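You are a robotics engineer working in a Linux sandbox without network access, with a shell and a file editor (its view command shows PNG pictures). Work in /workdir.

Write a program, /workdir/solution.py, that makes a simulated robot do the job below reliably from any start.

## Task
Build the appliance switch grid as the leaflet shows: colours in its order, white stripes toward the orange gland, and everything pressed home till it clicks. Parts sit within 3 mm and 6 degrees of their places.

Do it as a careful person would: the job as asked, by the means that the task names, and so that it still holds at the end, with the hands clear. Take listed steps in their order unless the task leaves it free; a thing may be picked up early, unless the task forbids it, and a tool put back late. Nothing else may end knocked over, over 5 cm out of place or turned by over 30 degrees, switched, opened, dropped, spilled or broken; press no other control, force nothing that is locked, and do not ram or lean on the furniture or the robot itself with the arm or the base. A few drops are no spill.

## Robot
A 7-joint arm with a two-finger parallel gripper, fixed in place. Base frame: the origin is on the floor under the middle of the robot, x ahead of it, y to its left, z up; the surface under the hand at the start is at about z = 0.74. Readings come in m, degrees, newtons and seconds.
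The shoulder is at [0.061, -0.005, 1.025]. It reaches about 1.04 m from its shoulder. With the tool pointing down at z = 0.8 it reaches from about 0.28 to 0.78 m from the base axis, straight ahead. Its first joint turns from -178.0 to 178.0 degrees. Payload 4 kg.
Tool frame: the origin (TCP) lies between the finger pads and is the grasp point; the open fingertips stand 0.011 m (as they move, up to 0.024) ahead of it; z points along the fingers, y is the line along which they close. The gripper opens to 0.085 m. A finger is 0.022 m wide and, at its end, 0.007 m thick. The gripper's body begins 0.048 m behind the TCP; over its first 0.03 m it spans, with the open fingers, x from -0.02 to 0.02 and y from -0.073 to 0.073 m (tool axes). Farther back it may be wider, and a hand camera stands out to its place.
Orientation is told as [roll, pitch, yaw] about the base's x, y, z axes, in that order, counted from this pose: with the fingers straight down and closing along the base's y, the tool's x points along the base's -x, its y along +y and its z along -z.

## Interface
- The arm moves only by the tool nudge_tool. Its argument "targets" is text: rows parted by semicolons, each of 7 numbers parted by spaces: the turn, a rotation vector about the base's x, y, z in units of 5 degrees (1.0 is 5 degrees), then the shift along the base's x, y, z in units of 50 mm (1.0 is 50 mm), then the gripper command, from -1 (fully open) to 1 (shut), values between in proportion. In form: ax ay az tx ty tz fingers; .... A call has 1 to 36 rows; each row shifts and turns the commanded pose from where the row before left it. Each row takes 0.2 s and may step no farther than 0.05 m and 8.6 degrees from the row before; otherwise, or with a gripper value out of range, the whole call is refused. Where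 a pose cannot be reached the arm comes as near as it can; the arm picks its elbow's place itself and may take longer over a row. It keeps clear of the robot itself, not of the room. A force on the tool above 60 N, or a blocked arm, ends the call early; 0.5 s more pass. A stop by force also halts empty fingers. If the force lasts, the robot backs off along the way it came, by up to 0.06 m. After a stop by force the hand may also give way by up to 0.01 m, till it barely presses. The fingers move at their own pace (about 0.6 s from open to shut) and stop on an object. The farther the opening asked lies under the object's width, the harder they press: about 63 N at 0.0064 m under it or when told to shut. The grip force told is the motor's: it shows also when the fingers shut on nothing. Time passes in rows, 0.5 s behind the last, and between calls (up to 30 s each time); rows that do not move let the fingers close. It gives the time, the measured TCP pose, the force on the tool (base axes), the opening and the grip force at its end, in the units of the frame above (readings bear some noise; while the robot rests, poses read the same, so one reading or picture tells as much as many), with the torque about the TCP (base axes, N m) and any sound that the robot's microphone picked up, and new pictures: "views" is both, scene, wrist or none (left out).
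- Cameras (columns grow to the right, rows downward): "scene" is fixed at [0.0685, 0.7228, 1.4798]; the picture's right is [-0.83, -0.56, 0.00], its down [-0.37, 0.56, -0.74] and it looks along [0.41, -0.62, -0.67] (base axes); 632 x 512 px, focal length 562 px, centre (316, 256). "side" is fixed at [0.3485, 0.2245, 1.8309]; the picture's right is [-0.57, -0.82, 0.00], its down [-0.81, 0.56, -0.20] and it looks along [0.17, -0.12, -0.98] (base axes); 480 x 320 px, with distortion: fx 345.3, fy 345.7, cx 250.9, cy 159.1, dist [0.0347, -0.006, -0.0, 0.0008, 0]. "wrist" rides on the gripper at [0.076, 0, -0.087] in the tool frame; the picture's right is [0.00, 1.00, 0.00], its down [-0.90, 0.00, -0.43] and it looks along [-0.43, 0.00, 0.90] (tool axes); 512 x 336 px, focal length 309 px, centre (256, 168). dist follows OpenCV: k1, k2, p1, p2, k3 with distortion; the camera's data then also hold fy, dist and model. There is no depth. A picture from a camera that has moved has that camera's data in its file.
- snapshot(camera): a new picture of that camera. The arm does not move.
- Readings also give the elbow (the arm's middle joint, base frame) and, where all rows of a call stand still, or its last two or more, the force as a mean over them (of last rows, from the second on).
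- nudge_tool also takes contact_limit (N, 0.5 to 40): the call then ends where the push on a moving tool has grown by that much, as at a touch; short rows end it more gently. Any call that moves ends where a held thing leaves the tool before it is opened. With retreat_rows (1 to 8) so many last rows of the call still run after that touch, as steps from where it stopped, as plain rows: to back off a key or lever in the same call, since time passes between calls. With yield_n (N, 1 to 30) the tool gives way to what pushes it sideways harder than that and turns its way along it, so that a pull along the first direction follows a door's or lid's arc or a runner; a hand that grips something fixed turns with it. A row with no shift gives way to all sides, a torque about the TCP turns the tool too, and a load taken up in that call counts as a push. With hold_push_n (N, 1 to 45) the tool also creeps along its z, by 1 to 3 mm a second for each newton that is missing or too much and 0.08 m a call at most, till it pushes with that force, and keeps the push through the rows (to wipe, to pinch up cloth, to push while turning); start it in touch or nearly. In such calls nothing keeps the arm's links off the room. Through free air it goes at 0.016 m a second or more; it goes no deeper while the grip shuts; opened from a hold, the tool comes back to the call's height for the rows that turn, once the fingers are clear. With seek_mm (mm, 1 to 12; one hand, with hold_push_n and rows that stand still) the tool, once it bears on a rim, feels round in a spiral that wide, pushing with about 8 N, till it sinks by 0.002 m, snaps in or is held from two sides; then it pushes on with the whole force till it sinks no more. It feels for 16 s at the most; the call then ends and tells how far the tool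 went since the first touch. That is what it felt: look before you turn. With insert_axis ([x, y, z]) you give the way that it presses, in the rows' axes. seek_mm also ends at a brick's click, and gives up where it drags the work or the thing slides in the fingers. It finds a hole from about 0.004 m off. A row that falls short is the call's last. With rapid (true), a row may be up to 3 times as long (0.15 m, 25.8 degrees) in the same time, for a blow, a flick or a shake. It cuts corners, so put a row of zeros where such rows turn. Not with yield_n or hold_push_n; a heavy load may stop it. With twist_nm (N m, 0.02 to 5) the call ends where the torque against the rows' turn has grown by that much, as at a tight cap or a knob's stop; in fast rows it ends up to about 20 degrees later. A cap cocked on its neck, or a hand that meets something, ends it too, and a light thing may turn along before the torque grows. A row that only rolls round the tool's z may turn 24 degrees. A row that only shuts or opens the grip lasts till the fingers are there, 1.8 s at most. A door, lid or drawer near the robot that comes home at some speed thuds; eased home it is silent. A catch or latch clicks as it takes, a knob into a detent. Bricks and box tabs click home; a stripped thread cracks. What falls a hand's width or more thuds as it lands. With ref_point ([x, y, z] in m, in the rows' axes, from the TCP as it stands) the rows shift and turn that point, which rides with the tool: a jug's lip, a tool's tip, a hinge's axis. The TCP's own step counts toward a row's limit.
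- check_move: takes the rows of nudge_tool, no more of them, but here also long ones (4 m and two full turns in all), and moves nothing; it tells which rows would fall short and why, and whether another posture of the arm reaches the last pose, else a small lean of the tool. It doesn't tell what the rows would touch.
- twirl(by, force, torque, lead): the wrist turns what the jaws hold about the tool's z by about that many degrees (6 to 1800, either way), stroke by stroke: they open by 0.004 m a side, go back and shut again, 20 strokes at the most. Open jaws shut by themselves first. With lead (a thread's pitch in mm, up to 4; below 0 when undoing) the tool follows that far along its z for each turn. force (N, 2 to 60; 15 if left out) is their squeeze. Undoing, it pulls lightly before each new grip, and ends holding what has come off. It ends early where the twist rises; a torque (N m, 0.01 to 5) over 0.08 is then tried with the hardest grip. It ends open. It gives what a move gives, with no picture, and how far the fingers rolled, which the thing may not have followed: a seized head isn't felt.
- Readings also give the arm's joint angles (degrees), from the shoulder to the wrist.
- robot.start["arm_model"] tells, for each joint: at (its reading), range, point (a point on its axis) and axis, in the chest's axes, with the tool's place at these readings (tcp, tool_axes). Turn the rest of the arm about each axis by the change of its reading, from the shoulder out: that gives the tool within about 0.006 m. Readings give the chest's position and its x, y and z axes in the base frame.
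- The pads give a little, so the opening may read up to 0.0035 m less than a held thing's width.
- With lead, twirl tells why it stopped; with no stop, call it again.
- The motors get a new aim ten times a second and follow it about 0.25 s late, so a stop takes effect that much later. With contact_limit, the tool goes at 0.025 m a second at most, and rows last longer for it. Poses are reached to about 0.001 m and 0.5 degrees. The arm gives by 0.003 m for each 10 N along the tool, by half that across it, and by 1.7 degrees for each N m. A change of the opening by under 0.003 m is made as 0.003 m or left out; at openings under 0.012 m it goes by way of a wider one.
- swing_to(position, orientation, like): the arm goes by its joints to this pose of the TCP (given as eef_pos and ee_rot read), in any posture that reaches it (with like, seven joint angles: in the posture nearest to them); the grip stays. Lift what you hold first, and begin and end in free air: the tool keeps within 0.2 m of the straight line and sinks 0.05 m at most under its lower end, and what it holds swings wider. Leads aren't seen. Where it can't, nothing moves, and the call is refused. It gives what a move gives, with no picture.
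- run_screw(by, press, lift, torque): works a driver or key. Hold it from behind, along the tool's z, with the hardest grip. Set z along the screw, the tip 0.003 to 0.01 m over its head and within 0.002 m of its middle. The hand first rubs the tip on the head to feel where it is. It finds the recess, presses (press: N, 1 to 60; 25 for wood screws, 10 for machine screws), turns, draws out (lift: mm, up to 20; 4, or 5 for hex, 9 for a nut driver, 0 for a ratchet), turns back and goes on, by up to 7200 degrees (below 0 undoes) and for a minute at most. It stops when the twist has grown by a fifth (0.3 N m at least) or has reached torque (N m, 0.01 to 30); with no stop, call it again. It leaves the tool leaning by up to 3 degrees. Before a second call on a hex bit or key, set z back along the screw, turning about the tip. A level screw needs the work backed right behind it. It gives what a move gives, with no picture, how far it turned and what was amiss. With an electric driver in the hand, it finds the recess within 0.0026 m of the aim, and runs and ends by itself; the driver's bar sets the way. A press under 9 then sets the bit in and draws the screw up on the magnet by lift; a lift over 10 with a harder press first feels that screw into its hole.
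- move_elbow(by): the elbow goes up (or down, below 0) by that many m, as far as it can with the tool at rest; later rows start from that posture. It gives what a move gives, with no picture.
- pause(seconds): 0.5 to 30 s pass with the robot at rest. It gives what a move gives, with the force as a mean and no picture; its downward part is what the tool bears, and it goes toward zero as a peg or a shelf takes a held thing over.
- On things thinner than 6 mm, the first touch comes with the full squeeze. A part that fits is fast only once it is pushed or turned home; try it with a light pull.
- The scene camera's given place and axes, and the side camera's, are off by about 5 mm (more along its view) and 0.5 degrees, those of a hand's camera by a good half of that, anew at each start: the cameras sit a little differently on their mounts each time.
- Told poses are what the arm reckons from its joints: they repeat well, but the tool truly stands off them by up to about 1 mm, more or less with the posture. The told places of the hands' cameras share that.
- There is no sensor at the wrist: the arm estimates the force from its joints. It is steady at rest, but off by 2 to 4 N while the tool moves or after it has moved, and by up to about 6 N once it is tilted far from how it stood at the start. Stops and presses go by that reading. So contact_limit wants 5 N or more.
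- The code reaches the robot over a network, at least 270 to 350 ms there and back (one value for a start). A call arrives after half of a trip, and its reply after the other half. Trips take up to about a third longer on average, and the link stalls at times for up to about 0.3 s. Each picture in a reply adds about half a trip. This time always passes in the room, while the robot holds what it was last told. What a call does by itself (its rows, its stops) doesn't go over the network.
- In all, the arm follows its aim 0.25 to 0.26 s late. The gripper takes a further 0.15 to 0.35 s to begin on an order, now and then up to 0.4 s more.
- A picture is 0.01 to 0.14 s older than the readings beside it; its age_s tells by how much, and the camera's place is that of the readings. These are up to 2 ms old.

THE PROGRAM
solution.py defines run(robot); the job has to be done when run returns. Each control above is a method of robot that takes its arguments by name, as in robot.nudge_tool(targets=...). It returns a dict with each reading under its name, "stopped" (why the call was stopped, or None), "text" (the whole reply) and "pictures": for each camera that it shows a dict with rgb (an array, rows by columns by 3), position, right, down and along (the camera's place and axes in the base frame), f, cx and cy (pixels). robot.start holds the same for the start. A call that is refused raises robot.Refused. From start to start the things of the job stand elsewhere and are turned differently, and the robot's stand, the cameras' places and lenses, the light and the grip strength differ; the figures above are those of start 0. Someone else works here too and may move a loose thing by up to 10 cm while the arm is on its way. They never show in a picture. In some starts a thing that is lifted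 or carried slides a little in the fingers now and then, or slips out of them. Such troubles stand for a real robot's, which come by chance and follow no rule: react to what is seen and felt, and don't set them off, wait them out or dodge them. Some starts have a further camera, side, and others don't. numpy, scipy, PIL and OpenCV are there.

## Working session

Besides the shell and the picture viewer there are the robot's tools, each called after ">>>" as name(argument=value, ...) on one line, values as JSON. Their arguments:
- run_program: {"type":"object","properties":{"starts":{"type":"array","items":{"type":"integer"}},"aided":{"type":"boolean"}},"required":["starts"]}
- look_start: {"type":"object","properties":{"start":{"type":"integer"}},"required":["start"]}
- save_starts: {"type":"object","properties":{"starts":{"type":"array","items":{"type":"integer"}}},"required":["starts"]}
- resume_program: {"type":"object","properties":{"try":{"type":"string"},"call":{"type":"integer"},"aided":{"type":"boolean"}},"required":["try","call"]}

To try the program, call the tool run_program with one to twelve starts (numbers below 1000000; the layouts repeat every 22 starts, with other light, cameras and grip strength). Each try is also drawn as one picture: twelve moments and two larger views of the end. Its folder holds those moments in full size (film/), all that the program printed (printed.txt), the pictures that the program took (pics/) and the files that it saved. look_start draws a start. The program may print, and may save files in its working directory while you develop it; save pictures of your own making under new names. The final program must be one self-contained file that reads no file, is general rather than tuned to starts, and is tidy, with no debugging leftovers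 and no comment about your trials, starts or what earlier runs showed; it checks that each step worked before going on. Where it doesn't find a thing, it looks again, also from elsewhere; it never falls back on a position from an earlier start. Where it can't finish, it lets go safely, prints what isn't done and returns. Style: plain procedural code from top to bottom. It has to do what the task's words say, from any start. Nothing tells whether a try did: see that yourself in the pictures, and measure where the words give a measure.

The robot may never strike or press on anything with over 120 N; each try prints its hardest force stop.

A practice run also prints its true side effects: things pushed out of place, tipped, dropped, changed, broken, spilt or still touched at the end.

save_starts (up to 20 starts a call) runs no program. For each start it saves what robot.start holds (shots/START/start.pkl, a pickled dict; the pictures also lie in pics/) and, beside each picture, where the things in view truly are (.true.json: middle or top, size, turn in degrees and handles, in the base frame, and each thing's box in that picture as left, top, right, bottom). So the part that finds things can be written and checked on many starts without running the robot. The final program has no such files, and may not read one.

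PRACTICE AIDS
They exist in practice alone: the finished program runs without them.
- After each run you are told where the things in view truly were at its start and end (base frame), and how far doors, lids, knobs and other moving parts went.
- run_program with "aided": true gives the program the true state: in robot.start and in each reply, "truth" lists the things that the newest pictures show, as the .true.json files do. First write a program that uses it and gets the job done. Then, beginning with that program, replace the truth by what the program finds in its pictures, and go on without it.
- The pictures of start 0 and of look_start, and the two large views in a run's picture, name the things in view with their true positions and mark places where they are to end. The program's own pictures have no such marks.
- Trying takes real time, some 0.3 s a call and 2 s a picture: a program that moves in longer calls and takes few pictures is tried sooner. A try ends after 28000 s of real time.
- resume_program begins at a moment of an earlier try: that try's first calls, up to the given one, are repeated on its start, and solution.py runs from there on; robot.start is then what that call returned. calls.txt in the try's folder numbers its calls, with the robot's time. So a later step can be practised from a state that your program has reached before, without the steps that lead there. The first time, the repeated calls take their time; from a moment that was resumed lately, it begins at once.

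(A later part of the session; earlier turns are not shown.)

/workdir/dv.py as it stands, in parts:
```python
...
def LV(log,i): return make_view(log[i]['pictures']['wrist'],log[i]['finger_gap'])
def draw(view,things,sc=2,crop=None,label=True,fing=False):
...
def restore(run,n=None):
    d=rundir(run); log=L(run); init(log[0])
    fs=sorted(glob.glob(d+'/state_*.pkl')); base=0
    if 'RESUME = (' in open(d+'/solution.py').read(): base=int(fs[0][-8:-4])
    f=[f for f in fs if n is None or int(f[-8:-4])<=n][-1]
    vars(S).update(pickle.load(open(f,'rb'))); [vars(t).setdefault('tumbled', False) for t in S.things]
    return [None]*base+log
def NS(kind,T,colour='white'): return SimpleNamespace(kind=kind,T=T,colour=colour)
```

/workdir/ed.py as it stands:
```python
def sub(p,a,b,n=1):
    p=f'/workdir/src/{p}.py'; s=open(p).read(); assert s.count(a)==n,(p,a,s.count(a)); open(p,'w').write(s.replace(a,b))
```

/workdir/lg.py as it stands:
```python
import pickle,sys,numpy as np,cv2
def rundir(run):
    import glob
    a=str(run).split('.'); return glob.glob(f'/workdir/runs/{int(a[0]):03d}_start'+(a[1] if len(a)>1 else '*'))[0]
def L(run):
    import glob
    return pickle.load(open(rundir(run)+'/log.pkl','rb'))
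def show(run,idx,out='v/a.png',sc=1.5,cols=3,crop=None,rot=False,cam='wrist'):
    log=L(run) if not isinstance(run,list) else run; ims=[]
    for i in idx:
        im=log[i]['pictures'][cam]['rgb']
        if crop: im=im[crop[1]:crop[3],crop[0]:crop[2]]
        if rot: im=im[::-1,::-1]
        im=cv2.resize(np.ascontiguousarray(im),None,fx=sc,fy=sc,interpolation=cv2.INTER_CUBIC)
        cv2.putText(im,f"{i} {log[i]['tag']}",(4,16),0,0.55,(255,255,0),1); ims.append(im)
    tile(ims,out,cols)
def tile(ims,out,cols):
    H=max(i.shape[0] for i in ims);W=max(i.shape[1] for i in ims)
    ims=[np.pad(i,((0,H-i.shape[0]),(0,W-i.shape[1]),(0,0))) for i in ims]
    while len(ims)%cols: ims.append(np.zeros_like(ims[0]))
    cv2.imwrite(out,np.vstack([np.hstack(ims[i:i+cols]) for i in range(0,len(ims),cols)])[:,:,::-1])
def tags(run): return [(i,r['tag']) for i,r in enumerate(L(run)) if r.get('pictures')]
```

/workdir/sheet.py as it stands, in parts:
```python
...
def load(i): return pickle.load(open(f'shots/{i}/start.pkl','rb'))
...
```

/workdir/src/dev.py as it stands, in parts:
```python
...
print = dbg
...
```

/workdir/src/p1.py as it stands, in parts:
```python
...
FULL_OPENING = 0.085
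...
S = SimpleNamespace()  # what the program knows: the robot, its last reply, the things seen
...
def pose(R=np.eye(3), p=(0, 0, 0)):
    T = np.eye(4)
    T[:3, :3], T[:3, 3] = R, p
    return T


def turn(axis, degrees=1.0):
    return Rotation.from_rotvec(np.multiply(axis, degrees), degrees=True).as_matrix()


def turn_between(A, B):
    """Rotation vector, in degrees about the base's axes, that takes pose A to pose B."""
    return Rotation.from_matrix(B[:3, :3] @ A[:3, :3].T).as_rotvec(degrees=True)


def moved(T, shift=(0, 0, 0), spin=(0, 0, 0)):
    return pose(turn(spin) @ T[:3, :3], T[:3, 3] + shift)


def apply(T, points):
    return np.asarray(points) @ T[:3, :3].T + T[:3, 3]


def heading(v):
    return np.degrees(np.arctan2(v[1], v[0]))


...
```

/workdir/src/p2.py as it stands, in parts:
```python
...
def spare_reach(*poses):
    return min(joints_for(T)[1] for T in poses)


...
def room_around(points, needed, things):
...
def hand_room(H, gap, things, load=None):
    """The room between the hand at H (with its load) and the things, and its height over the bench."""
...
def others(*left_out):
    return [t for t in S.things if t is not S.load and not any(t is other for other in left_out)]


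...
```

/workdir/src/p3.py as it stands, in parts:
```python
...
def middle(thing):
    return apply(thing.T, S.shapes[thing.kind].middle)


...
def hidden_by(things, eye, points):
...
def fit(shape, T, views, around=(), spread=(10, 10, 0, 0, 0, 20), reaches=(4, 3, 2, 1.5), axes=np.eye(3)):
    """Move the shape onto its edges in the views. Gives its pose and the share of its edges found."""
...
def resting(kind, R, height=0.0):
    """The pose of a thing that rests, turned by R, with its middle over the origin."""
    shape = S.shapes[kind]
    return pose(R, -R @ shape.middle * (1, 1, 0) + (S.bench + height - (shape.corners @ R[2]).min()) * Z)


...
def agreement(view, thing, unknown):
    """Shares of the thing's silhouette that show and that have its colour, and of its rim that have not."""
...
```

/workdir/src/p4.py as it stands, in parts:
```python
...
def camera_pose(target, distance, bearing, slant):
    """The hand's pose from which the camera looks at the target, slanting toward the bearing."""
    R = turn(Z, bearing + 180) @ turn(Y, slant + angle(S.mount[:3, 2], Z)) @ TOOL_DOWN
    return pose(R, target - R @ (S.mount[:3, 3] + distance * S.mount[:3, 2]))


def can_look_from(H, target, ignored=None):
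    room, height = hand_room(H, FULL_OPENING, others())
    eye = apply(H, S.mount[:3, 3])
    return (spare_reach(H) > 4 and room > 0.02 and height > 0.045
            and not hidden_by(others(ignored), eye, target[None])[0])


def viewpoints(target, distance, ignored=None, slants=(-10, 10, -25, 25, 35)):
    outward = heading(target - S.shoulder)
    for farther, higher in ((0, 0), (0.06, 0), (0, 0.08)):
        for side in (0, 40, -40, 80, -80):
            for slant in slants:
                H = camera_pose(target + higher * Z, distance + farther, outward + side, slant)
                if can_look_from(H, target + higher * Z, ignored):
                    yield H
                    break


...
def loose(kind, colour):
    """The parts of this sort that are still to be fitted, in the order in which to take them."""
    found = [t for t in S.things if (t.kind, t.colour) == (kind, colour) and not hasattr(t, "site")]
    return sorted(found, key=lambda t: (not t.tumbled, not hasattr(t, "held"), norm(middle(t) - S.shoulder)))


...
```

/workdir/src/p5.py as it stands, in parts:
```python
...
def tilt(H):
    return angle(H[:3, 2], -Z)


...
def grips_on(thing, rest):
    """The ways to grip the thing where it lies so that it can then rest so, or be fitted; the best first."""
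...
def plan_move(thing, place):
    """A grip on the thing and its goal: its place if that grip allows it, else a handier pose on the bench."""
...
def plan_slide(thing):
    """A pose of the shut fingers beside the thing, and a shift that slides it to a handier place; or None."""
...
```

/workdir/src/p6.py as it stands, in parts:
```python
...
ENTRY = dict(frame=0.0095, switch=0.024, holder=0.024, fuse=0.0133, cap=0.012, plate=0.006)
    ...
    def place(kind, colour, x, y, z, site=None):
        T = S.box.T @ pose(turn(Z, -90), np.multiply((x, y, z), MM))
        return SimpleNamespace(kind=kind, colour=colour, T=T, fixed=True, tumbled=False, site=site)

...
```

```bash
cd /workdir && ./sm.sh 43.64 313 345 | cut -c1-700; ./sm.sh 43.66 454 960 | cut -c1-300; ./sm.sh 43.67 740 800 | cut -c1-700; ./sm.sh 43.68 695 800 | cut -c1-1500; python3 -c "
from lg import *
ims=[]
for run,c in (('43.64',313),('43.69',376),('43.66',454),('43.68',699),('43.67',746)):
    log=L(run); idx=[i for i,r in enumerate(log) if r.get('pictures') and i>=c][:5]
    for i in [idx[0],idx[2],idx[3],idx[4]] if len(idx)>4 else idx:
        im=log[i]['pictures']['wrist']['rgb'][:300,60:450].copy(); cv2.putText(im,f'{run} {i} '+log[i]['tag'][10:30],(4,16),0,0.5,(255,255,0),1); ims.append(im)
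tile(ims,'v/a.png',4)
"
```

```text
[313] The white holder slipped out of the fingers over its seat. |seated 0.4 [-1.7 1.0 -1.6] [-0.1 -0.0 0.6] |tumbled holder [0.54 0.24 0.8 ] 0.72 0.49 [0.99 0.08 0.11] |tumbled holder [0.54 0.24 0.8 ] 0.72 0.49 [0.99 0.08 0.11] |best 0.95 |tumbled holder [0.62 0.26 0.79] 0.59 0.47 [0.17 -0.51 -0.84] |tumbled holder [0.62 0.26 0.79] 0.59 0.47 [0.17 -0.51 -0.84] |best 0.59

[454] The white holder slipped out of the fingers over its seat. |seated 0.4 [-1.5 1.6 -0.3] [-0.4 -0.1 0.3] |tumbled holder [0.54 0.05 0.8 ] 0.58 0.35 [-0.93 0.11 0.36] |tumbled holder [0.54 0.05 0.8 ] 0.55 0.34 [0.96 0.28 -0.04] |best 0.95 |tumbled holder [0.54 -0. 0.81] 0.53 0.37 [0.49 0.3 -0.82]
[621] unwound [-5.1, 25.4, -20.8, 71.1, 8.9, 84.4, 75.2] [6.5, 14.9, -0.6, 85.1, -0.7, 39.8, 1.0] |load 0.8 [-2.1 -0.1 1.0] [0.0 -10.1 -0.0] >holder .56 -0.14 .76 t0 m1.62 g26 0 .0 final
[652] unwound [-4.0, 26.5, -17.9, 74.2, 7.5, 81.3, 76.9] [8.2, 15.0, 1.5, 85.2, -0.8, 39.7, 0.8] >holder .56 -0.14 .76 t0 m1.63 g26 0 .0 final
[683] unwound [-5.5, 26.5, -20.1, 74.5, 8.5, 81.4, 76.3] [6.8, 14.9, 0.3, 85.2, -1.1, 39.7, 1.2] |load 0.8 [-0.8 -0.1 4.2] [0.0 -1.9 -0.1 ] >holder .56 -0.14 .76 t0 m1.63 g26 0 .0 final |last look 0.8 0.7
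[714] unwound [-6.7, 26.5, -22.4, 74.8, 9.3, 81.0, 75.1] [7.4, 15.0, 0.3, 85.0, -0.4, 40.1, 0.7] |load 0.8 [-1.0 -0.1 -0.1] [0.0 -3.8 -0.0] >holder .56 -0.14 .76 t0 m1.58 g26 0 .0 final
[745] unwound [-6.4, 26.5, -22.1, 74.8, 9.6, 81.0, 74.9] [6.3, 15.1, -0.8, 85.0, -0.3, 39.9, 0.5] |load 0.8 [-1.4 -0.1 -0.1] [0.0 -2.5 -0.1] >holder .56 -0.14 .76 t0 m1.65 g26 0 .0 final |last look 0.79 0.7
[776] unwound [-7.3, 26.3, -23.1, 75.3, 9.5, 80.4, 74.8] [6.8, 15.0, -0.4, 85.1, 0.2, 39.9, -0.3] |load 0.7 [0.6 -0.2 3.1] [0.1 3.5 -0.2] >holder .56 -0.14 .76 t0 m1.63 g26 0 .0 final |touch 12.3 |click@33 ok
[807] #10 t1798 >holder .69 .15 .75 t85 m1.58 g38 5 1.1 .6  .25 .75 85 5 >holder .6 .24 .75 t85 m1.64 g26 20 .86 .6  .24 .76 0 65 >holder .6 .24 .76 t0 m1.56 g26 0 .12 final
[860] unwound [-9.9, 25.0, -21.7, 77.8, 9.0, 78.3, 78.7] [4.4, 14.9, 0.8, 85.3, -0.8, 39.7, 0.9] >holder .56 -0.14 .76 t0 m1.61 g26 0 .0 final |last look 0.79 0.69
[891] unwound [-10.1, 25.9, -22.5, 75.6, 9.4, 80.5, 78.4] [4.6, 15.0, 0.8, 84.9, -0.5, 40.0, 0.3] >holder .56 -0.14 .76 t0 m1.62 g26 0 .0 final |touch 13.4 |click@33 ok
[922] #11 t2044 >holder .53 -0.09 .75 t85 m1.67 g26 15 .49 .56 -0.14 .76 0 70
[933] The white holder slipped out of the fingers. >holder .52 -0.19 .75 t85 m1.68 g26 20 .88 .54 -0.2  .76 0 65 >holder .54 -0.2 .76 t0 m1.65 g26 0 .16 final

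[746] The black cap slipped out of the fingers over its seat. |seated 0.7 [0.3 -0.7 1.6] [-0.1 0.0 -0.0] |fingertips at 0.99 |click@24
[757] #19 t1654
[766] unwound [9.8, 45.0, -13.9, 28.4, 10.4, 107.1, 73.6] [15.3, 14.9, 3.1, 85.1, -1.5, 40.0, 1.2]
[769] Stopped: there is no place to look from. Not fitted: black cap, white plate.
[770] real time 1107 in calls 945 pictures 171

[699] The black cap slipped out of the fingers over its seat. |seated 0.4 [0.0 0.9 -4.0] [-0.0 0.0 -0.0] |tumbled cap [0.5 0.13 0.74] -1.26 0 [-0.77 -0.64 -0. ] |tumbled cap [0.5 0.13 0.74] -1.26 0 [-0.77 -0.64 -0. ] |best -1.26 |tumbled cap [0.63 0.51 0.75] 0.73 0.41 [0.42 0.69 0.58] |tumbled cap [0.63 0.53 0.75] 0.84 0.45 [0.68 -0.59 0.44] |best 0.84 |hollow 1 10 0.05 >black cap .73 .08 .75 t0 m1.64 g17 0 .05 final |touch 21.8 |touch 21.2 |touch 19.2 |touch 15.4 |sought 15.3 [0.4 -5.92]
```

View /workdir/v/a.png

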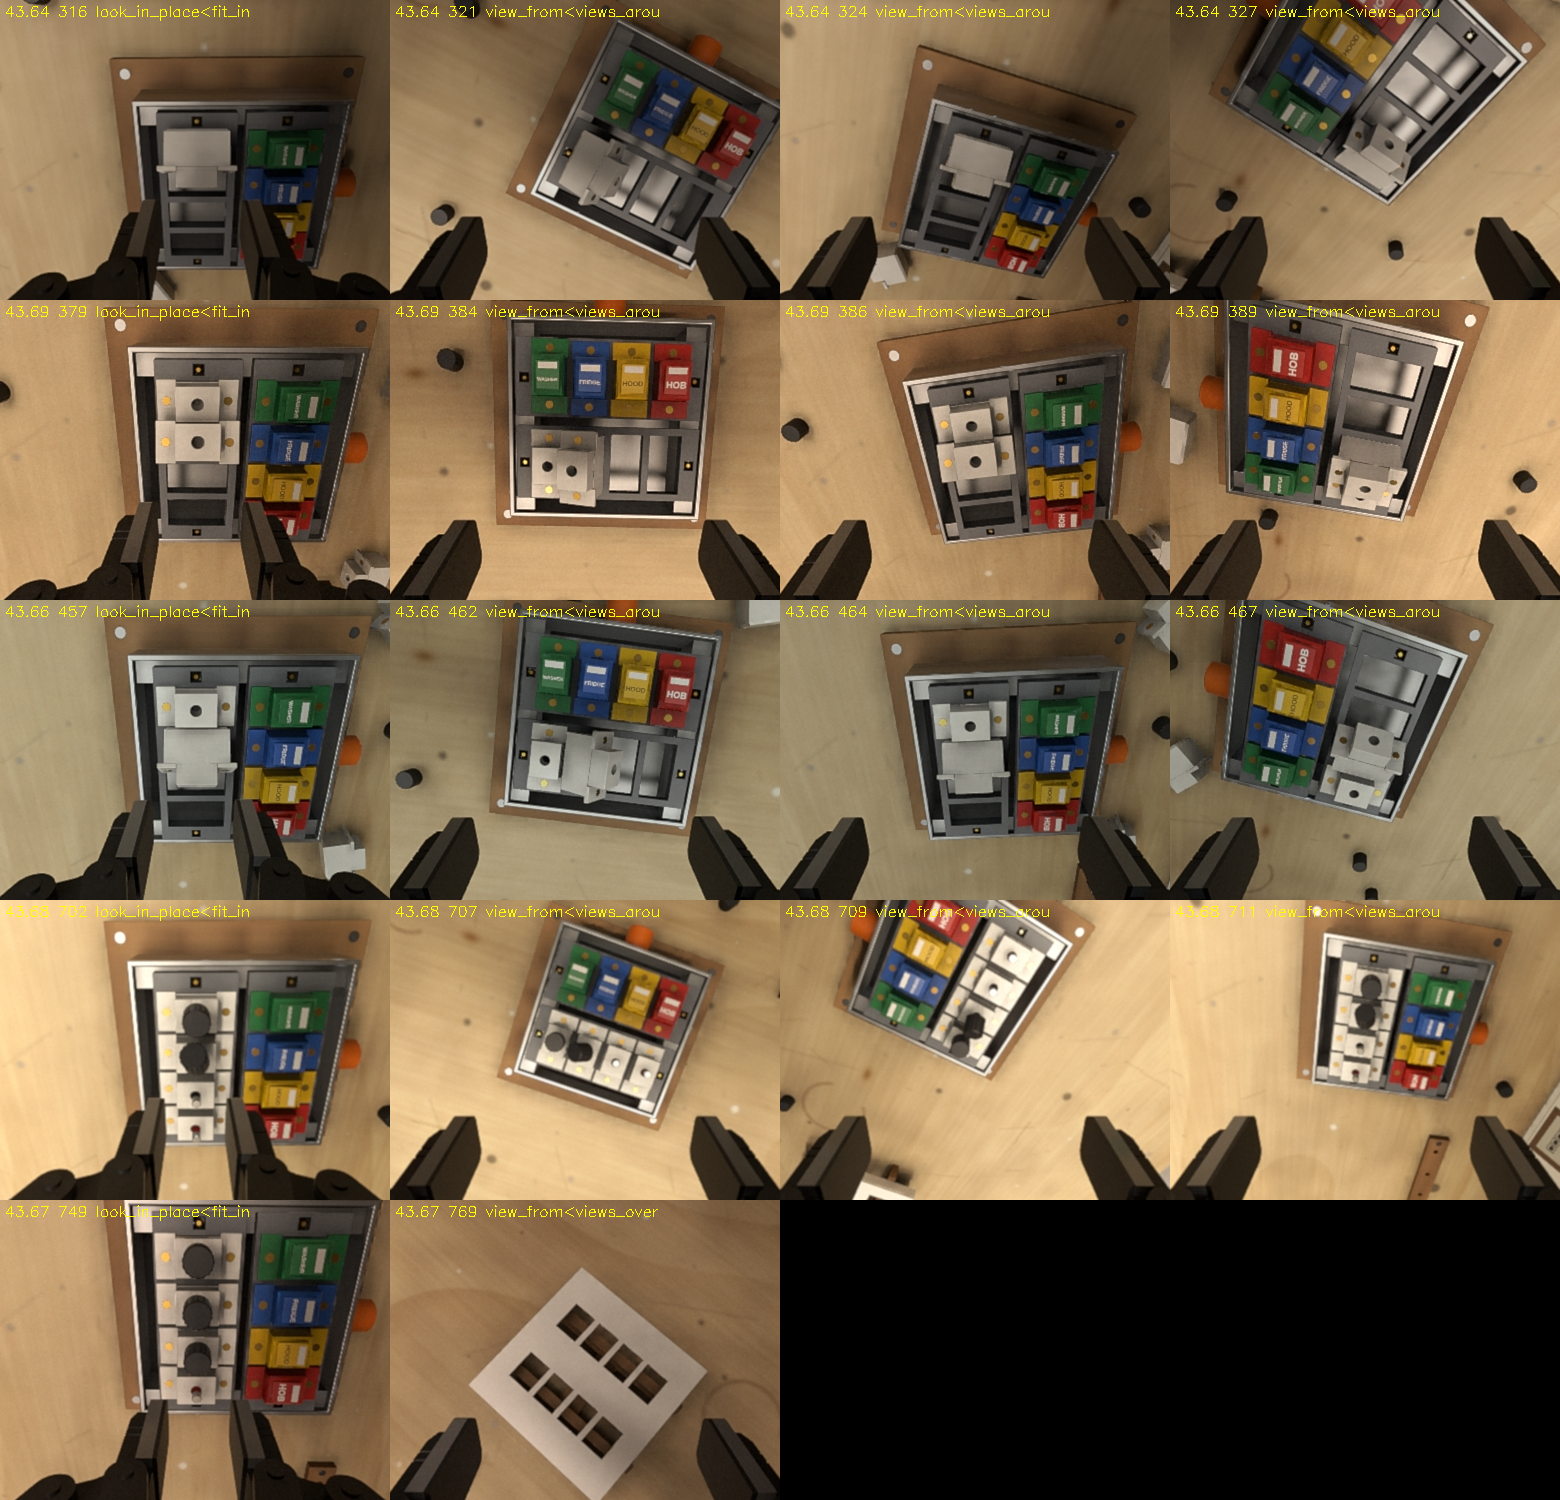

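```bash
cd /workdir && grep -n "ca-bl" runs/043_start67/out.txt | grep -o "ca-bl([^)]*)" | tr '\n' ' '; echo; ./sm.sh 43.67 640 800 | cut -c1-900; awk '$1>=756' runs/043_start67/moves.txt | cut -c1-230; grep -h "ca-bl" runs/0*/out.txt | grep -o "ca-bl([^)]*)" | sed 's/ca-bl(//; s/)//' | awk -F, '{r=sqrt(($1-0.061)^2+($2+0.005)^2); if (r>0.8) printf "%.2f (%.2f,%.2f)\n", r,$1,$2}' | sort -r | uniq -c
```

```text
ca-bl(0.726,0.388,0,1.4) ca-bl(0.550,0.264,0,1.5) 
 ok
[642] #16 t1442 |hollow 1 10 0.03 >black cap .55 .26 .75 t0 m1.64 g17 0 .08 final |touch 1.2 |click@14 ok
[664] #17 t1480 |hollow 1 10 0.01 >black cap .73 .39 .75 t0 m1.68 g17 15 .23 .58 .32 .74 0 15 |hollow 1 10 0.02 >black cap .58 .32 .75 t0 m1.65 g17 0 .0 final |touch 1.0 |click@14 ok
[703] #18 t1549 |hollow 1 15 0.01 >black cap .86 .47 .75 t0 m1.58 g17 40 2.59 .52 .32 .74 0 40 |last look 0.06 0.0 >black cap .85 .58 .75 t0 m1.63 g17 55 4.37 .52 .32 .74 0 55 |hollow 1 10 0.01 >black cap .52 .32 .75 t0 m1.64 g17 0 .01 final
[746] The black cap slipped out of the fingers over its seat. |seated 0.7 [0.3 -0.7 1.6] [-0.1 0.0 -0.0] |fingertips at 0.99 |click@24
[757] #19 t1654
[766] unwound [9.8, 45.0, -13.9, 28.4, 10.4, 107.1, 73.6] [15.3, 14.9, 3.1, 85.1, -1.5, 40.0, 1.2]
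[769] Stopped: there is no place to look from. Not fitted: black cap, white plate.
[770] real time 1107 in calls 945 pictures 171
756 send<press<press_from_above<fit_in  1652.2 [0.6401, 0.136, 0.8478] [-0.4, -0.1, -89.9] F [0.9, -1.0, -0.1] g 0.0 42.2 q [6, 50, -13, 67, 11, 64, 69] 
757 send<press_from_above<fit_in  1653.5 [0.6397, 0.136, 0.9076] [0.1, -0.1, -89.9] F [1.6, -1.0, -2.4] g 0.0 42.9 q [6, 46, -14, 63, 10, 71, 70] 
758 send<unwind<choose_afresh  1655.5 [0.6394, 0.1364, 1.1082] [0.2, -0.1, -89.9] F [2.5, -1.0, 0.2] g 0.0 42.7 q [9, 45, -13, 28, 10, 107, 73] 
759 unwind<choose_afresh  1657.4 [0.5549, 0.1014, 1.1092] [-7.3, -7.1, -89.1] F [0.7, -0.3, -0.8] g 0.0 42.5 q [10, 35, -10, 46, 10, 107, 73] 
760 unwind<choose_afresh  1659.3 [0.455, 0.0556, 1.1098] [-15.1, -13.0, -89.6] F [-1.0, -0.8, -0.6] g 0.0 42.7 q [10, 25, -7, 66, 11, 107, 73] 
761 unwind<choose_afresh  1661.2 [0.3432, 0.0112, 1.1065] [-23.4, -17.1, -90.5] F [-0.2, 0.6, -0.1] g 0.0 43.1 q [11, 14, -2, 84, 10, 107, 73] 
762 unwind<choose_afresh  1663.0 [0.407, 0.0352, 1.0786] [-7.7, -14.1, -106.4] F [-0.3, 0.3, -1.0] g 0.0 43.1 q [12, 15, 0, 84, 8, 93, 59] 
763 unwind<choose_afresh  1664.8 [0.4744, 0.0627, 1.0687] [4.3, -4.4, -121.8] F [1.2, -0.7, 0.2] g 0.0 42.5 q [13, 14, 0, 85, 6, 80, 44] 
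764 unwind<choose_afresh  1666.6 [0.5413, 0.0915, 1.0761] [10.3, 9.2, -135.5] F [1.6, 0.0, -0.3] g 0.0 42.7 q [14, 15, 2, 85, 3, 66, 30] 
765 unwind<choose_afresh  1668.3 [0.6047, 0.1177, 1.1007] [9.4, 25.1, -149.3] F [1.6, -0.7, 0.7] g 0.0 42.3 q [13, 15, 1, 84, 1, 53, 15] 
766 unwind<choose_afresh  1670.1 [0.6612, 0.1403, 1.1393] [0.1, 39.9, -167.0] F [2.1, 0.4, 0.3] g 0.0 43.4 q [15, 14, 3, 85, -1, 40, 1] 
767 send<travel<view_from<views_over<search<next_to_mo  1674.6 [0.6167, 0.4895, 0.9311] [0.0, 35.7, -138.6] F [1.2, 0.8, 2.7] g 0.0 42.3 q [38, 42, -4, 76, 6, 25, -4] 
768 send<set_opening<view_from<views_over<search<next_  1676.5 [0.6168, 0.4893, 0.931] [-0.1, 35.7, -138.6] F [1.15, 0.78, 2.81] g 0.0852 0.0 q [38, 42, -4, 76, 6, 25, -4] 
769 take_view<view_from<views_over<search<next_to_move  1676.5 [0.6168, 0.4893, 0.931] [-0.1, 35.7, -138.6] F [1.1, 0.8, 2.8] g 0.0852 0.0 q [38, 42, -4, 76, 6, 25, -4] ['taken']
770 send<clear_hand  1678.5 [0.6168, 0.4896, 1.0114] [-0.1, 35.6, -138.6] F [0.8, -2.8, 0.8] g 0.0852 0.1 q [38, 38, -6, 68, 6, 37, -3] 
      1 1.04 (0.83,-0.70)
      1 1.03 (0.82,-0.71)
      1 1.03 (0.81,-0.70)
      5 0.98 (0.85,0.58)
      2 0.94 (0.81,0.57)
      5 0.93 (0.86,0.47)
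      1 0.88 (0.78,0.50)
      3 0.87 (0.78,0.49)
      2 0.86 (0.88,0.27)
      1 0.86 (0.83,0.37)
      1 0.85 (0.86,0.27)
      1 0.84 (0.86,0.27)
      1 0.84 (0.86,0.26)
      2 0.83 (0.71,0.52)
      1 0.80 (0.74,0.42)
```

```bash
cd /workdir && python3 - <<'EOF'
import glob,json,numpy as np
for s in range(20):
    things={}
    for f in glob.glob(f'shots/{s}/**/*.true.json',recursive=True):
        d=json.load(open(f))
        for t in (d if isinstance(d,list) else d.get('things',d)):
            p=t.get('middle') or t.get('top')
            if p: things[(t['name'],tuple(np.round(p[:2],3)))]=np.hypot(p[0]-.061,p[1]+.005)
    print(s,[(k[0],round(float(r),2)) for k,r in sorted(things.items(),key=lambda kv:-kv[1]) if r>0.76 and 'leaflet' not in k[0]])
EOF
```

```text
0 []
1 []
2 []
3 []
4 []
5 []
6 []
7 []
8 []
9 []
10 []
11 []
12 []
13 []
14 []
15 []
16 []
17 []
18 []
19 []
```

```bash
cd /workdir && cat > e7.py <<'EOF'
from dv import *
log=restore('43.67',757)
for t in S.things:
    if not hasattr(t,'site'): print(t.kind,middle(t),getattr(t,'merit',None),t.tumbled)
cap=loose('cap','black')[0]
tg=middle(cap); outward=heading(tg-S.shoulder)
for d in (0.184,0.244,0.3):
  for side in (0,40,-40):
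    for slant in (10,25,35,45,55):
        H=camera_pose(tg,d,outward+side,slant); room,h=hand_room(H,FULL_OPENING,others())
        print(d,side,slant,round(spare_reach(H)),round(room,3),round(h,3),hidden_by(others(cap),apply(H,S.mount[:3,3]),tg[None])[0], can_look_from(H,tg,cap))
ids=[i for i,r in enumerate(log) if r and r.get('pictures') and 703<=i<=730]
show(log,ids[:6],sc=1,cols=3)
t=time.time(); g,goal=plan_move(cap,S.places[0]); print(g and (g.cost,tilt(g.H)),goal,time.time()-t)
print(plan_slide(cap))
EOF
python3 e7.py
```

```text
box [0.6694 0.1492 0.7657] None False
leaflet [0.95   0.1646 0.8726] None False
foot [0.969  0.1685 0.742 ] None False
rack [ 0.7694 -0.1062  0.7431] None False
stand [0.6542 0.5215 0.7502] None False
plate [0.6542 0.5214 0.7707] 1.6418379581848437 False
cap [0.9299 0.451  0.7456] 1.6849063538405806 False
0.184 0 10 -14 -0.003 0.06 False False
0.184 0 25 6 -0.003 0.046 False False
0.184 0 35 -50 -0.004 0.036 False False
0.184 0 45 -50 -0.004 0.015 False False
0.184 0 55 -50 -0.003 -0.014 False False
0.184 40 10 -14 -0.008 0.06 False False
0.184 40 25 -14 -0.009 0.046 False False
0.184 40 35 -14 -0.009 0.036 False False
0.184 40 45 -14 -0.008 0.015 True False
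0.184 40 55 -14 -0.009 -0.014 True False
0.184 -40 10 -14 0.025 0.06 False False
0.184 -40 25 -14 0.036 0.046 False False
0.184 -40 35 -14 0.016 0.036 False False
0.184 -40 45 -14 -0.009 0.015 False False
0.184 -40 55 -14 -0.013 -0.014 False False
0.244 0 10 -14 0.003 0.119 False False
0.244 0 25 5 0.005 0.101 False False
0.244 0 35 -50 0.011 0.085 False False
0.244 0 45 -50 0.013 0.057 False False
0.244 0 55 -50 0.009 0.02 False False
0.244 40 10 -14 -0.002 0.119 False False
0.244 40 25 -14 -0.003 0.101 False False
0.244 40 35 -14 -0.004 0.085 False False
0.244 40 45 6 -0.004 0.057 True False
0.244 40 55 2 -0.008 0.02 True False
0.244 -40 10 -14 0.042 0.119 False False
0.244 -40 25 -14 0.055 0.101 False False
0.244 -40 35 -14 0.051 0.085 False False
0.244 -40 45 6 0.017 0.057 False False
0.244 -40 55 2 -0.009 0.02 False False
0.3 0 10 -14 0.022 0.174 False False
0.3 0 25 6 0.049 0.151 False True
0.3 0 35 -50 0.061 0.131 False False
0.3 0 45 -50 0.064 0.097 False False
0.3 0 55 -50 0.022 0.052 False False
0.3 40 10 -14 -0.004 0.174 False False
0.3 40 25 -14 -0.001 0.151 False False
0.3 40 35 10 -0.001 0.131 False False
0.3 40 45 21 -0.003 0.097 True False
0.3 40 55 21 -0.004 0.052 True False
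0.3 -40 10 -14 0.049 0.174 False False
0.3 -40 25 -14 0.073 0.151 False False
0.3 -40 35 10 0.092 0.131 False True
0.3 -40 45 21 0.056 0.097 False True
0.3 -40 55 21 0.012 0.052 False False
(np.float64(5.854679554211277), np.float64(59.99999999999999)) [[-0.7048 -0.7094  0.      0.52  ]
 [ 0.7094 -0.7048  0.      0.32  ]
 [ 0.      0.      1.      0.7379]
 [ 0.      0.      0.      1.    ]] 0.8333015441894531
None
```

View /workdir/v/a.png

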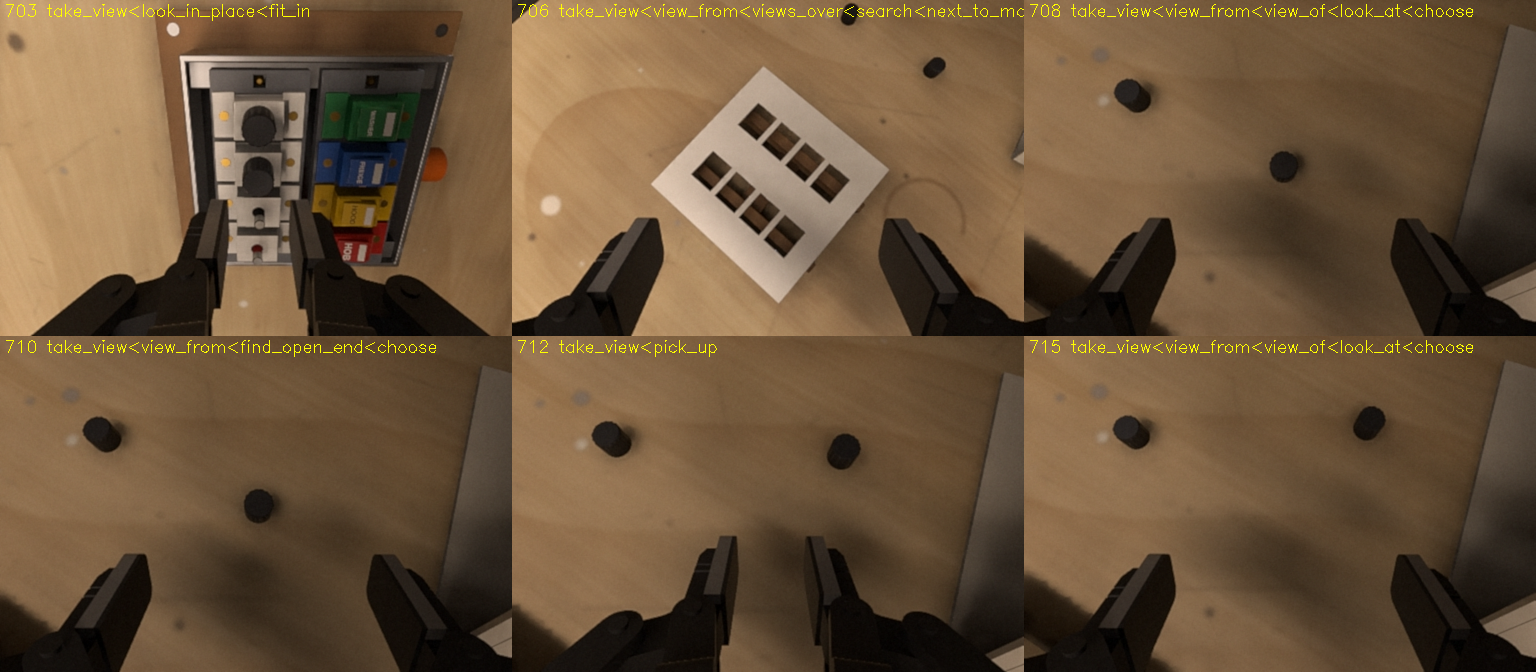

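```bash
cd /workdir && python3 - <<'EOF'
from ed import sub
sub('p4','''    outward = heading(target - S.shoulder)
    for farther, higher in ((0, 0), (0.06, 0), (0, 0.08)):
        for side in (0, 40, -40, 80, -80):
            for slant in slants:
                H = camera_pose(target + higher * Z, distance + farther, outward + side, slant)
                if can_look_from(H, target + higher * Z, ignored):
                    yield H
                    break
''','''    """Poses from which to look at the target, the best first. The last ones aim short of it, to reach far things."""
    outward = heading(target - S.shoulder)
    for farther, higher, short in ((0, 0, 0), (0.06, 0, 0), (0, 0.08, 0), (0.02, 0, 0.06), (0.07, 0, 0.1), (0.15, 0, 0.14)):
        for side in (0, 40, -40, 80, -80):
            for slant in slants:
                aim = target + higher * Z - short * turn(Z, outward + side) @ X
                H = camera_pose(aim, distance + farther, outward + side, slant)
                if can_look_from(H, target + higher * Z, ignored):
                    yield H
                    break
''')
EOF
cat > e7.py <<'EOF'
from dv import *
log=restore('43.67',757)
cap=loose('cap','black')[0]; T0=cap.T.copy(); m0=middle(cap)
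for x in np.arange(1.02,0.7,-0.04):
    row=''
    for y in np.arange(0.7,-0.62,-0.06):
        cap.T=moved(T0,np.array([x,y,m0[2]])-m0); tg=middle(cap)
        if room_around(apply(cap.T,S.shapes['cap'].points),0,others(cap))<0.002: row+='  ## '; continue
        vs=list(itertools.islice(viewpoints(tg,0.184,cap),2))
        va=sum(len(list(itertools.islice(viewpoints(tg+.01*Z,0.184,slants=(s,)),5))) for s in (-10,-30,10))
        g=grips_on(cap,resting('cap',np.eye(3))) if norm(tg-S.shoulder)<1.12 else []
        row+=' %d%d%s '%(len(vs),min(va,9),'G' if g else '.')
    print('%.2f'%x,row,flush=True)
EOF
python3 e7.py
```

```text
1.02  20.  10.  20.  10.  11.   ##   ##   ##   ##   ##   ##   ##   ##  23.  23G  23G  23G  22.  22.  21.  21.  20. 
0.98  10.  20.  21.  21.  22.  20.   ##   ##   ##   ##   ##   ##   ##  25G  25G  25G  23G  23G  23.  22.  22.  21. 
0.94  20.  21.  21.  22.  22.  22.   ##   ##   ##   ##   ##   ##   ##  27G  27G  25G  25G  25G  23G  23G  22.  22. 
0.90  20.  21.  22.  23G  23G  25.   ##   ##   ##   ##   ##   ##   ##  28G  28G  28G  27G  25G  25G  25G  23G  23. 
0.86  21.  22.  23G  23G  25G  26G   ##   ##   ##  29G  29G  29G  29G  29G  29G  29G  28G  28G  27G  25G  25G  23G 
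0.82  22.  23.  23G  25G  27G  28G  29G  29G  29G  29G  29G  29G  29G  29G  29G  29G  29G  29G  28G  27G  25G  25G 
0.78  23.  23.  25.  27.  28G  29G  29G  29G  29G  29G  29G  29G   ##   ##   ##   ##  29G  29G  29G  28G  27G  25G 
0.74  23G  25.  27.  28.  29.  29G  29G  29G   ##   ##   ##  29G  29G  29G  29G  29G  29G  29G  29G  29G  28G  27G 
0.70  25G  25.   ##   ##   ##  29G  29G  29G   ##   ##   ##  29G  29G  29G  29G  29G  29G  29G  29G  29G  29G  28G 
```

```bash
cd /workdir && cat > e7.py <<'EOF'
from dv import *
def cocked(kind, colour, place, views, n=150):
    shape, rng, fits = S.shapes[kind], np.random.default_rng(0), []
    entry = ENTRY[kind]
    for k in range(n):
        lean = rng.normal(size=3) * (25, 30, 0) * (k % 3 != 0, k % 3 != 1, 0)
        R = place.T[:3,:3] @ turn(lean)
        centre = apply(place.T, shape.middle) + rng.uniform(0.3,1) * entry * Z + R[:,2] * (1,1,0) * rng.uniform(0, 0.6) * entry
        fits.append(fit(shape, pose(R, centre - R @ shape.middle), views, S.things, (3, 3, 3, 8, 8, 4), (7, 6, 5, 4, 3, 2, 1.5)))
    fits.sort(key=lambda p:-p[1])
    return fits
ims=[]
cases=(('43.64',313,(321,324,327)),('43.69',376,(384,386,389)),('43.66',454,(462,464,467)),('43.68',699,(707,709,711)),('42.21',415,(418,421)),('42.64',347,(350,353)),('42.67',494,(497,500)),('42.65',185,None),('42.67',195,None),('42.68',151,None))
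for run,c,ids in cases:
    log=restore(run,c); pl=S.places[0]
    ids=ids or [i for i,r in enumerate(log) if r.get('pictures') and i>=c][:2]
    views=[LV(log,i) for i in ids]
    for k in (0,1):
        t=time.time(); fits=cocked(pl.kind,pl.colour,S.places[k],views); T,s=fits[0]
        th=NS(pl.kind,T,pl.colour)
        print(run,k,round(time.time()-t,1),np.round([f[1] for f in fits[:8]],2),((inv(S.places[k].T)@T)[:3,3]*1000).round(),turn_between(np.eye(4),inv(S.places[k].T)@T).round(),np.mean([agreement(v,th,v.fingers>0) for v in views],axis=0).round(2), round(room_around(apply(T,S.shapes[pl.kind].points),0,S.assembly)*1000,1))
        if k==0: ims+=[draw(v,[th]+S.assembly[:0],sc=3,crop=15) for v in views[:2]]
tile(ims,'v/a.png',6)
EOF
python3 e7.py
```

```text
43.64 0 8.2 [0.72 0.72 0.72 0.72 0.71 0.7  0.52 0.51] [10. -0. 12.] [-0. 61. -1.] [1.   0.97 0.34] 0.4
43.64 1 8.1 [0.43 0.42 0.41 0.41 0.41 0.4  0.4  0.4 ] [-11.  -0.  10.] [  1. -41.   2.] [1.   0.88 0.18] -0.8
43.69 0 8.3 [0.77 0.77 0.77 0.77 0.77 0.77 0.77 0.77] [-6. -0. 18.] [ -0. -20.   0.] [1.   0.95 0.33] 0.1
43.69 1 8.5 [0.47 0.46 0.45 0.45 0.43 0.43 0.43 0.43] [ 8.  1. 16.] [ 3. 27. -1.] [1.   0.76 0.31] -1.9
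43.66 0 8.7 [0.79 0.79 0.79 0.79 0.78 0.78 0.61 0.58] [10.  1. 13.] [-0. 58. -0.] [1.   0.98 0.37] 0.3
43.66 1 8.5 [0.51 0.51 0.51 0.51 0.49 0.47 0.47 0.46] [-9.  1. 15.] [  1. -30.   1.] [1.   0.91 0.34] -0.5
43.68 0 5.5 [0.65 0.65 0.65 0.65 0.65 0.64 0.64 0.64] [-1.  0.  7.] [  9. -37.  -3.] [1.   0.97 0.53] 1.6
43.68 1 5.3 [0.46 0.45 0.44 0.43 0.42 0.42 0.41 0.41] [ 3.  6. 11.] [  5. -94.   2.] [1.   0.16 0.67] -2.9
42.21 0 5.5 [0.74 0.74 0.73 0.73 0.73 0.73 0.73 0.73] [ 1.  3. 18.] [-8.  4.  1.] [1.   0.95 0.45] -0.2
42.21 1 5.2 [0.54 0.5  0.49 0.49 0.49 0.48 0.48 0.48] [ 1. -3. -8.] [  9. -20.   2.] [1.   0.81 0.14] -7.0
42.64 0 5.2 [0.72 0.72 0.72 0.72 0.72 0.72 0.56 0.48] [-0.  4. 13.] [-31.  -1.  -1.] [1.   0.96 0.25] -0.7
42.64 1 5.3 [0.49 0.46 0.44 0.44 0.43 0.43 0.43 0.43] [-2. -3.  1.] [ 9. -7.  1.] [1.   0.92 0.18] -2.3
42.67 0 5.2 [0.7 0.7 0.7 0.7 0.7 0.7 0.7 0.7] [-1.  5. 17.] [-16.  -0.   0.] [1.   0.94 0.39] 0.1
42.67 1 4.8 [0.49 0.45 0.44 0.44 0.44 0.43 0.43 0.43] [ 0. -3. -4.] [ 12. -25.   0.] [1.   0.73 0.15] -7.0
42.65 0 6.1 [0.76 0.76 0.76 0.76 0.76 0.76 0.76 0.69] [ 9.  0. 13.] [ 0. 49. -0.] [1.   0.96 0.88] 0.3
42.65 1 6.0 [0.46 0.45 0.45 0.43 0.43 0.43 0.43 0.43] [-5. -1. 15.] [-1. -2. -1.] [0.99 0.46 0.63] -2.1
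42.67 0 6.3 [0.48 0.42 0.37 0.37 0.37 0.36 0.36 0.36] [-16.  -0.   6.] [ -1. -53.   4.] [1.   0.26 0.73] -6.7
42.67 1 6.1 [0.38 0.37 0.36 0.36 0.36 0.36 0.36 0.35] [ 3. -7. 21.] [ 29.  21. -11.] [1.   0.56 0.66] -2.4
42.68 0 5.8 [0.62 0.61 0.6  0.6  0.6  0.58 0.55 0.5 ] [-0.  5. 12.] [-31.  -0.   1.] [1.   0.87 0.97] -0.5
42.68 1 6.2 [0.4  0.39 0.39 0.39 0.39 0.38 0.38 0.38] [-14.  -1.  -3.] [ -5. -83.   4.] [1.   0.27 0.66] -2.6
```

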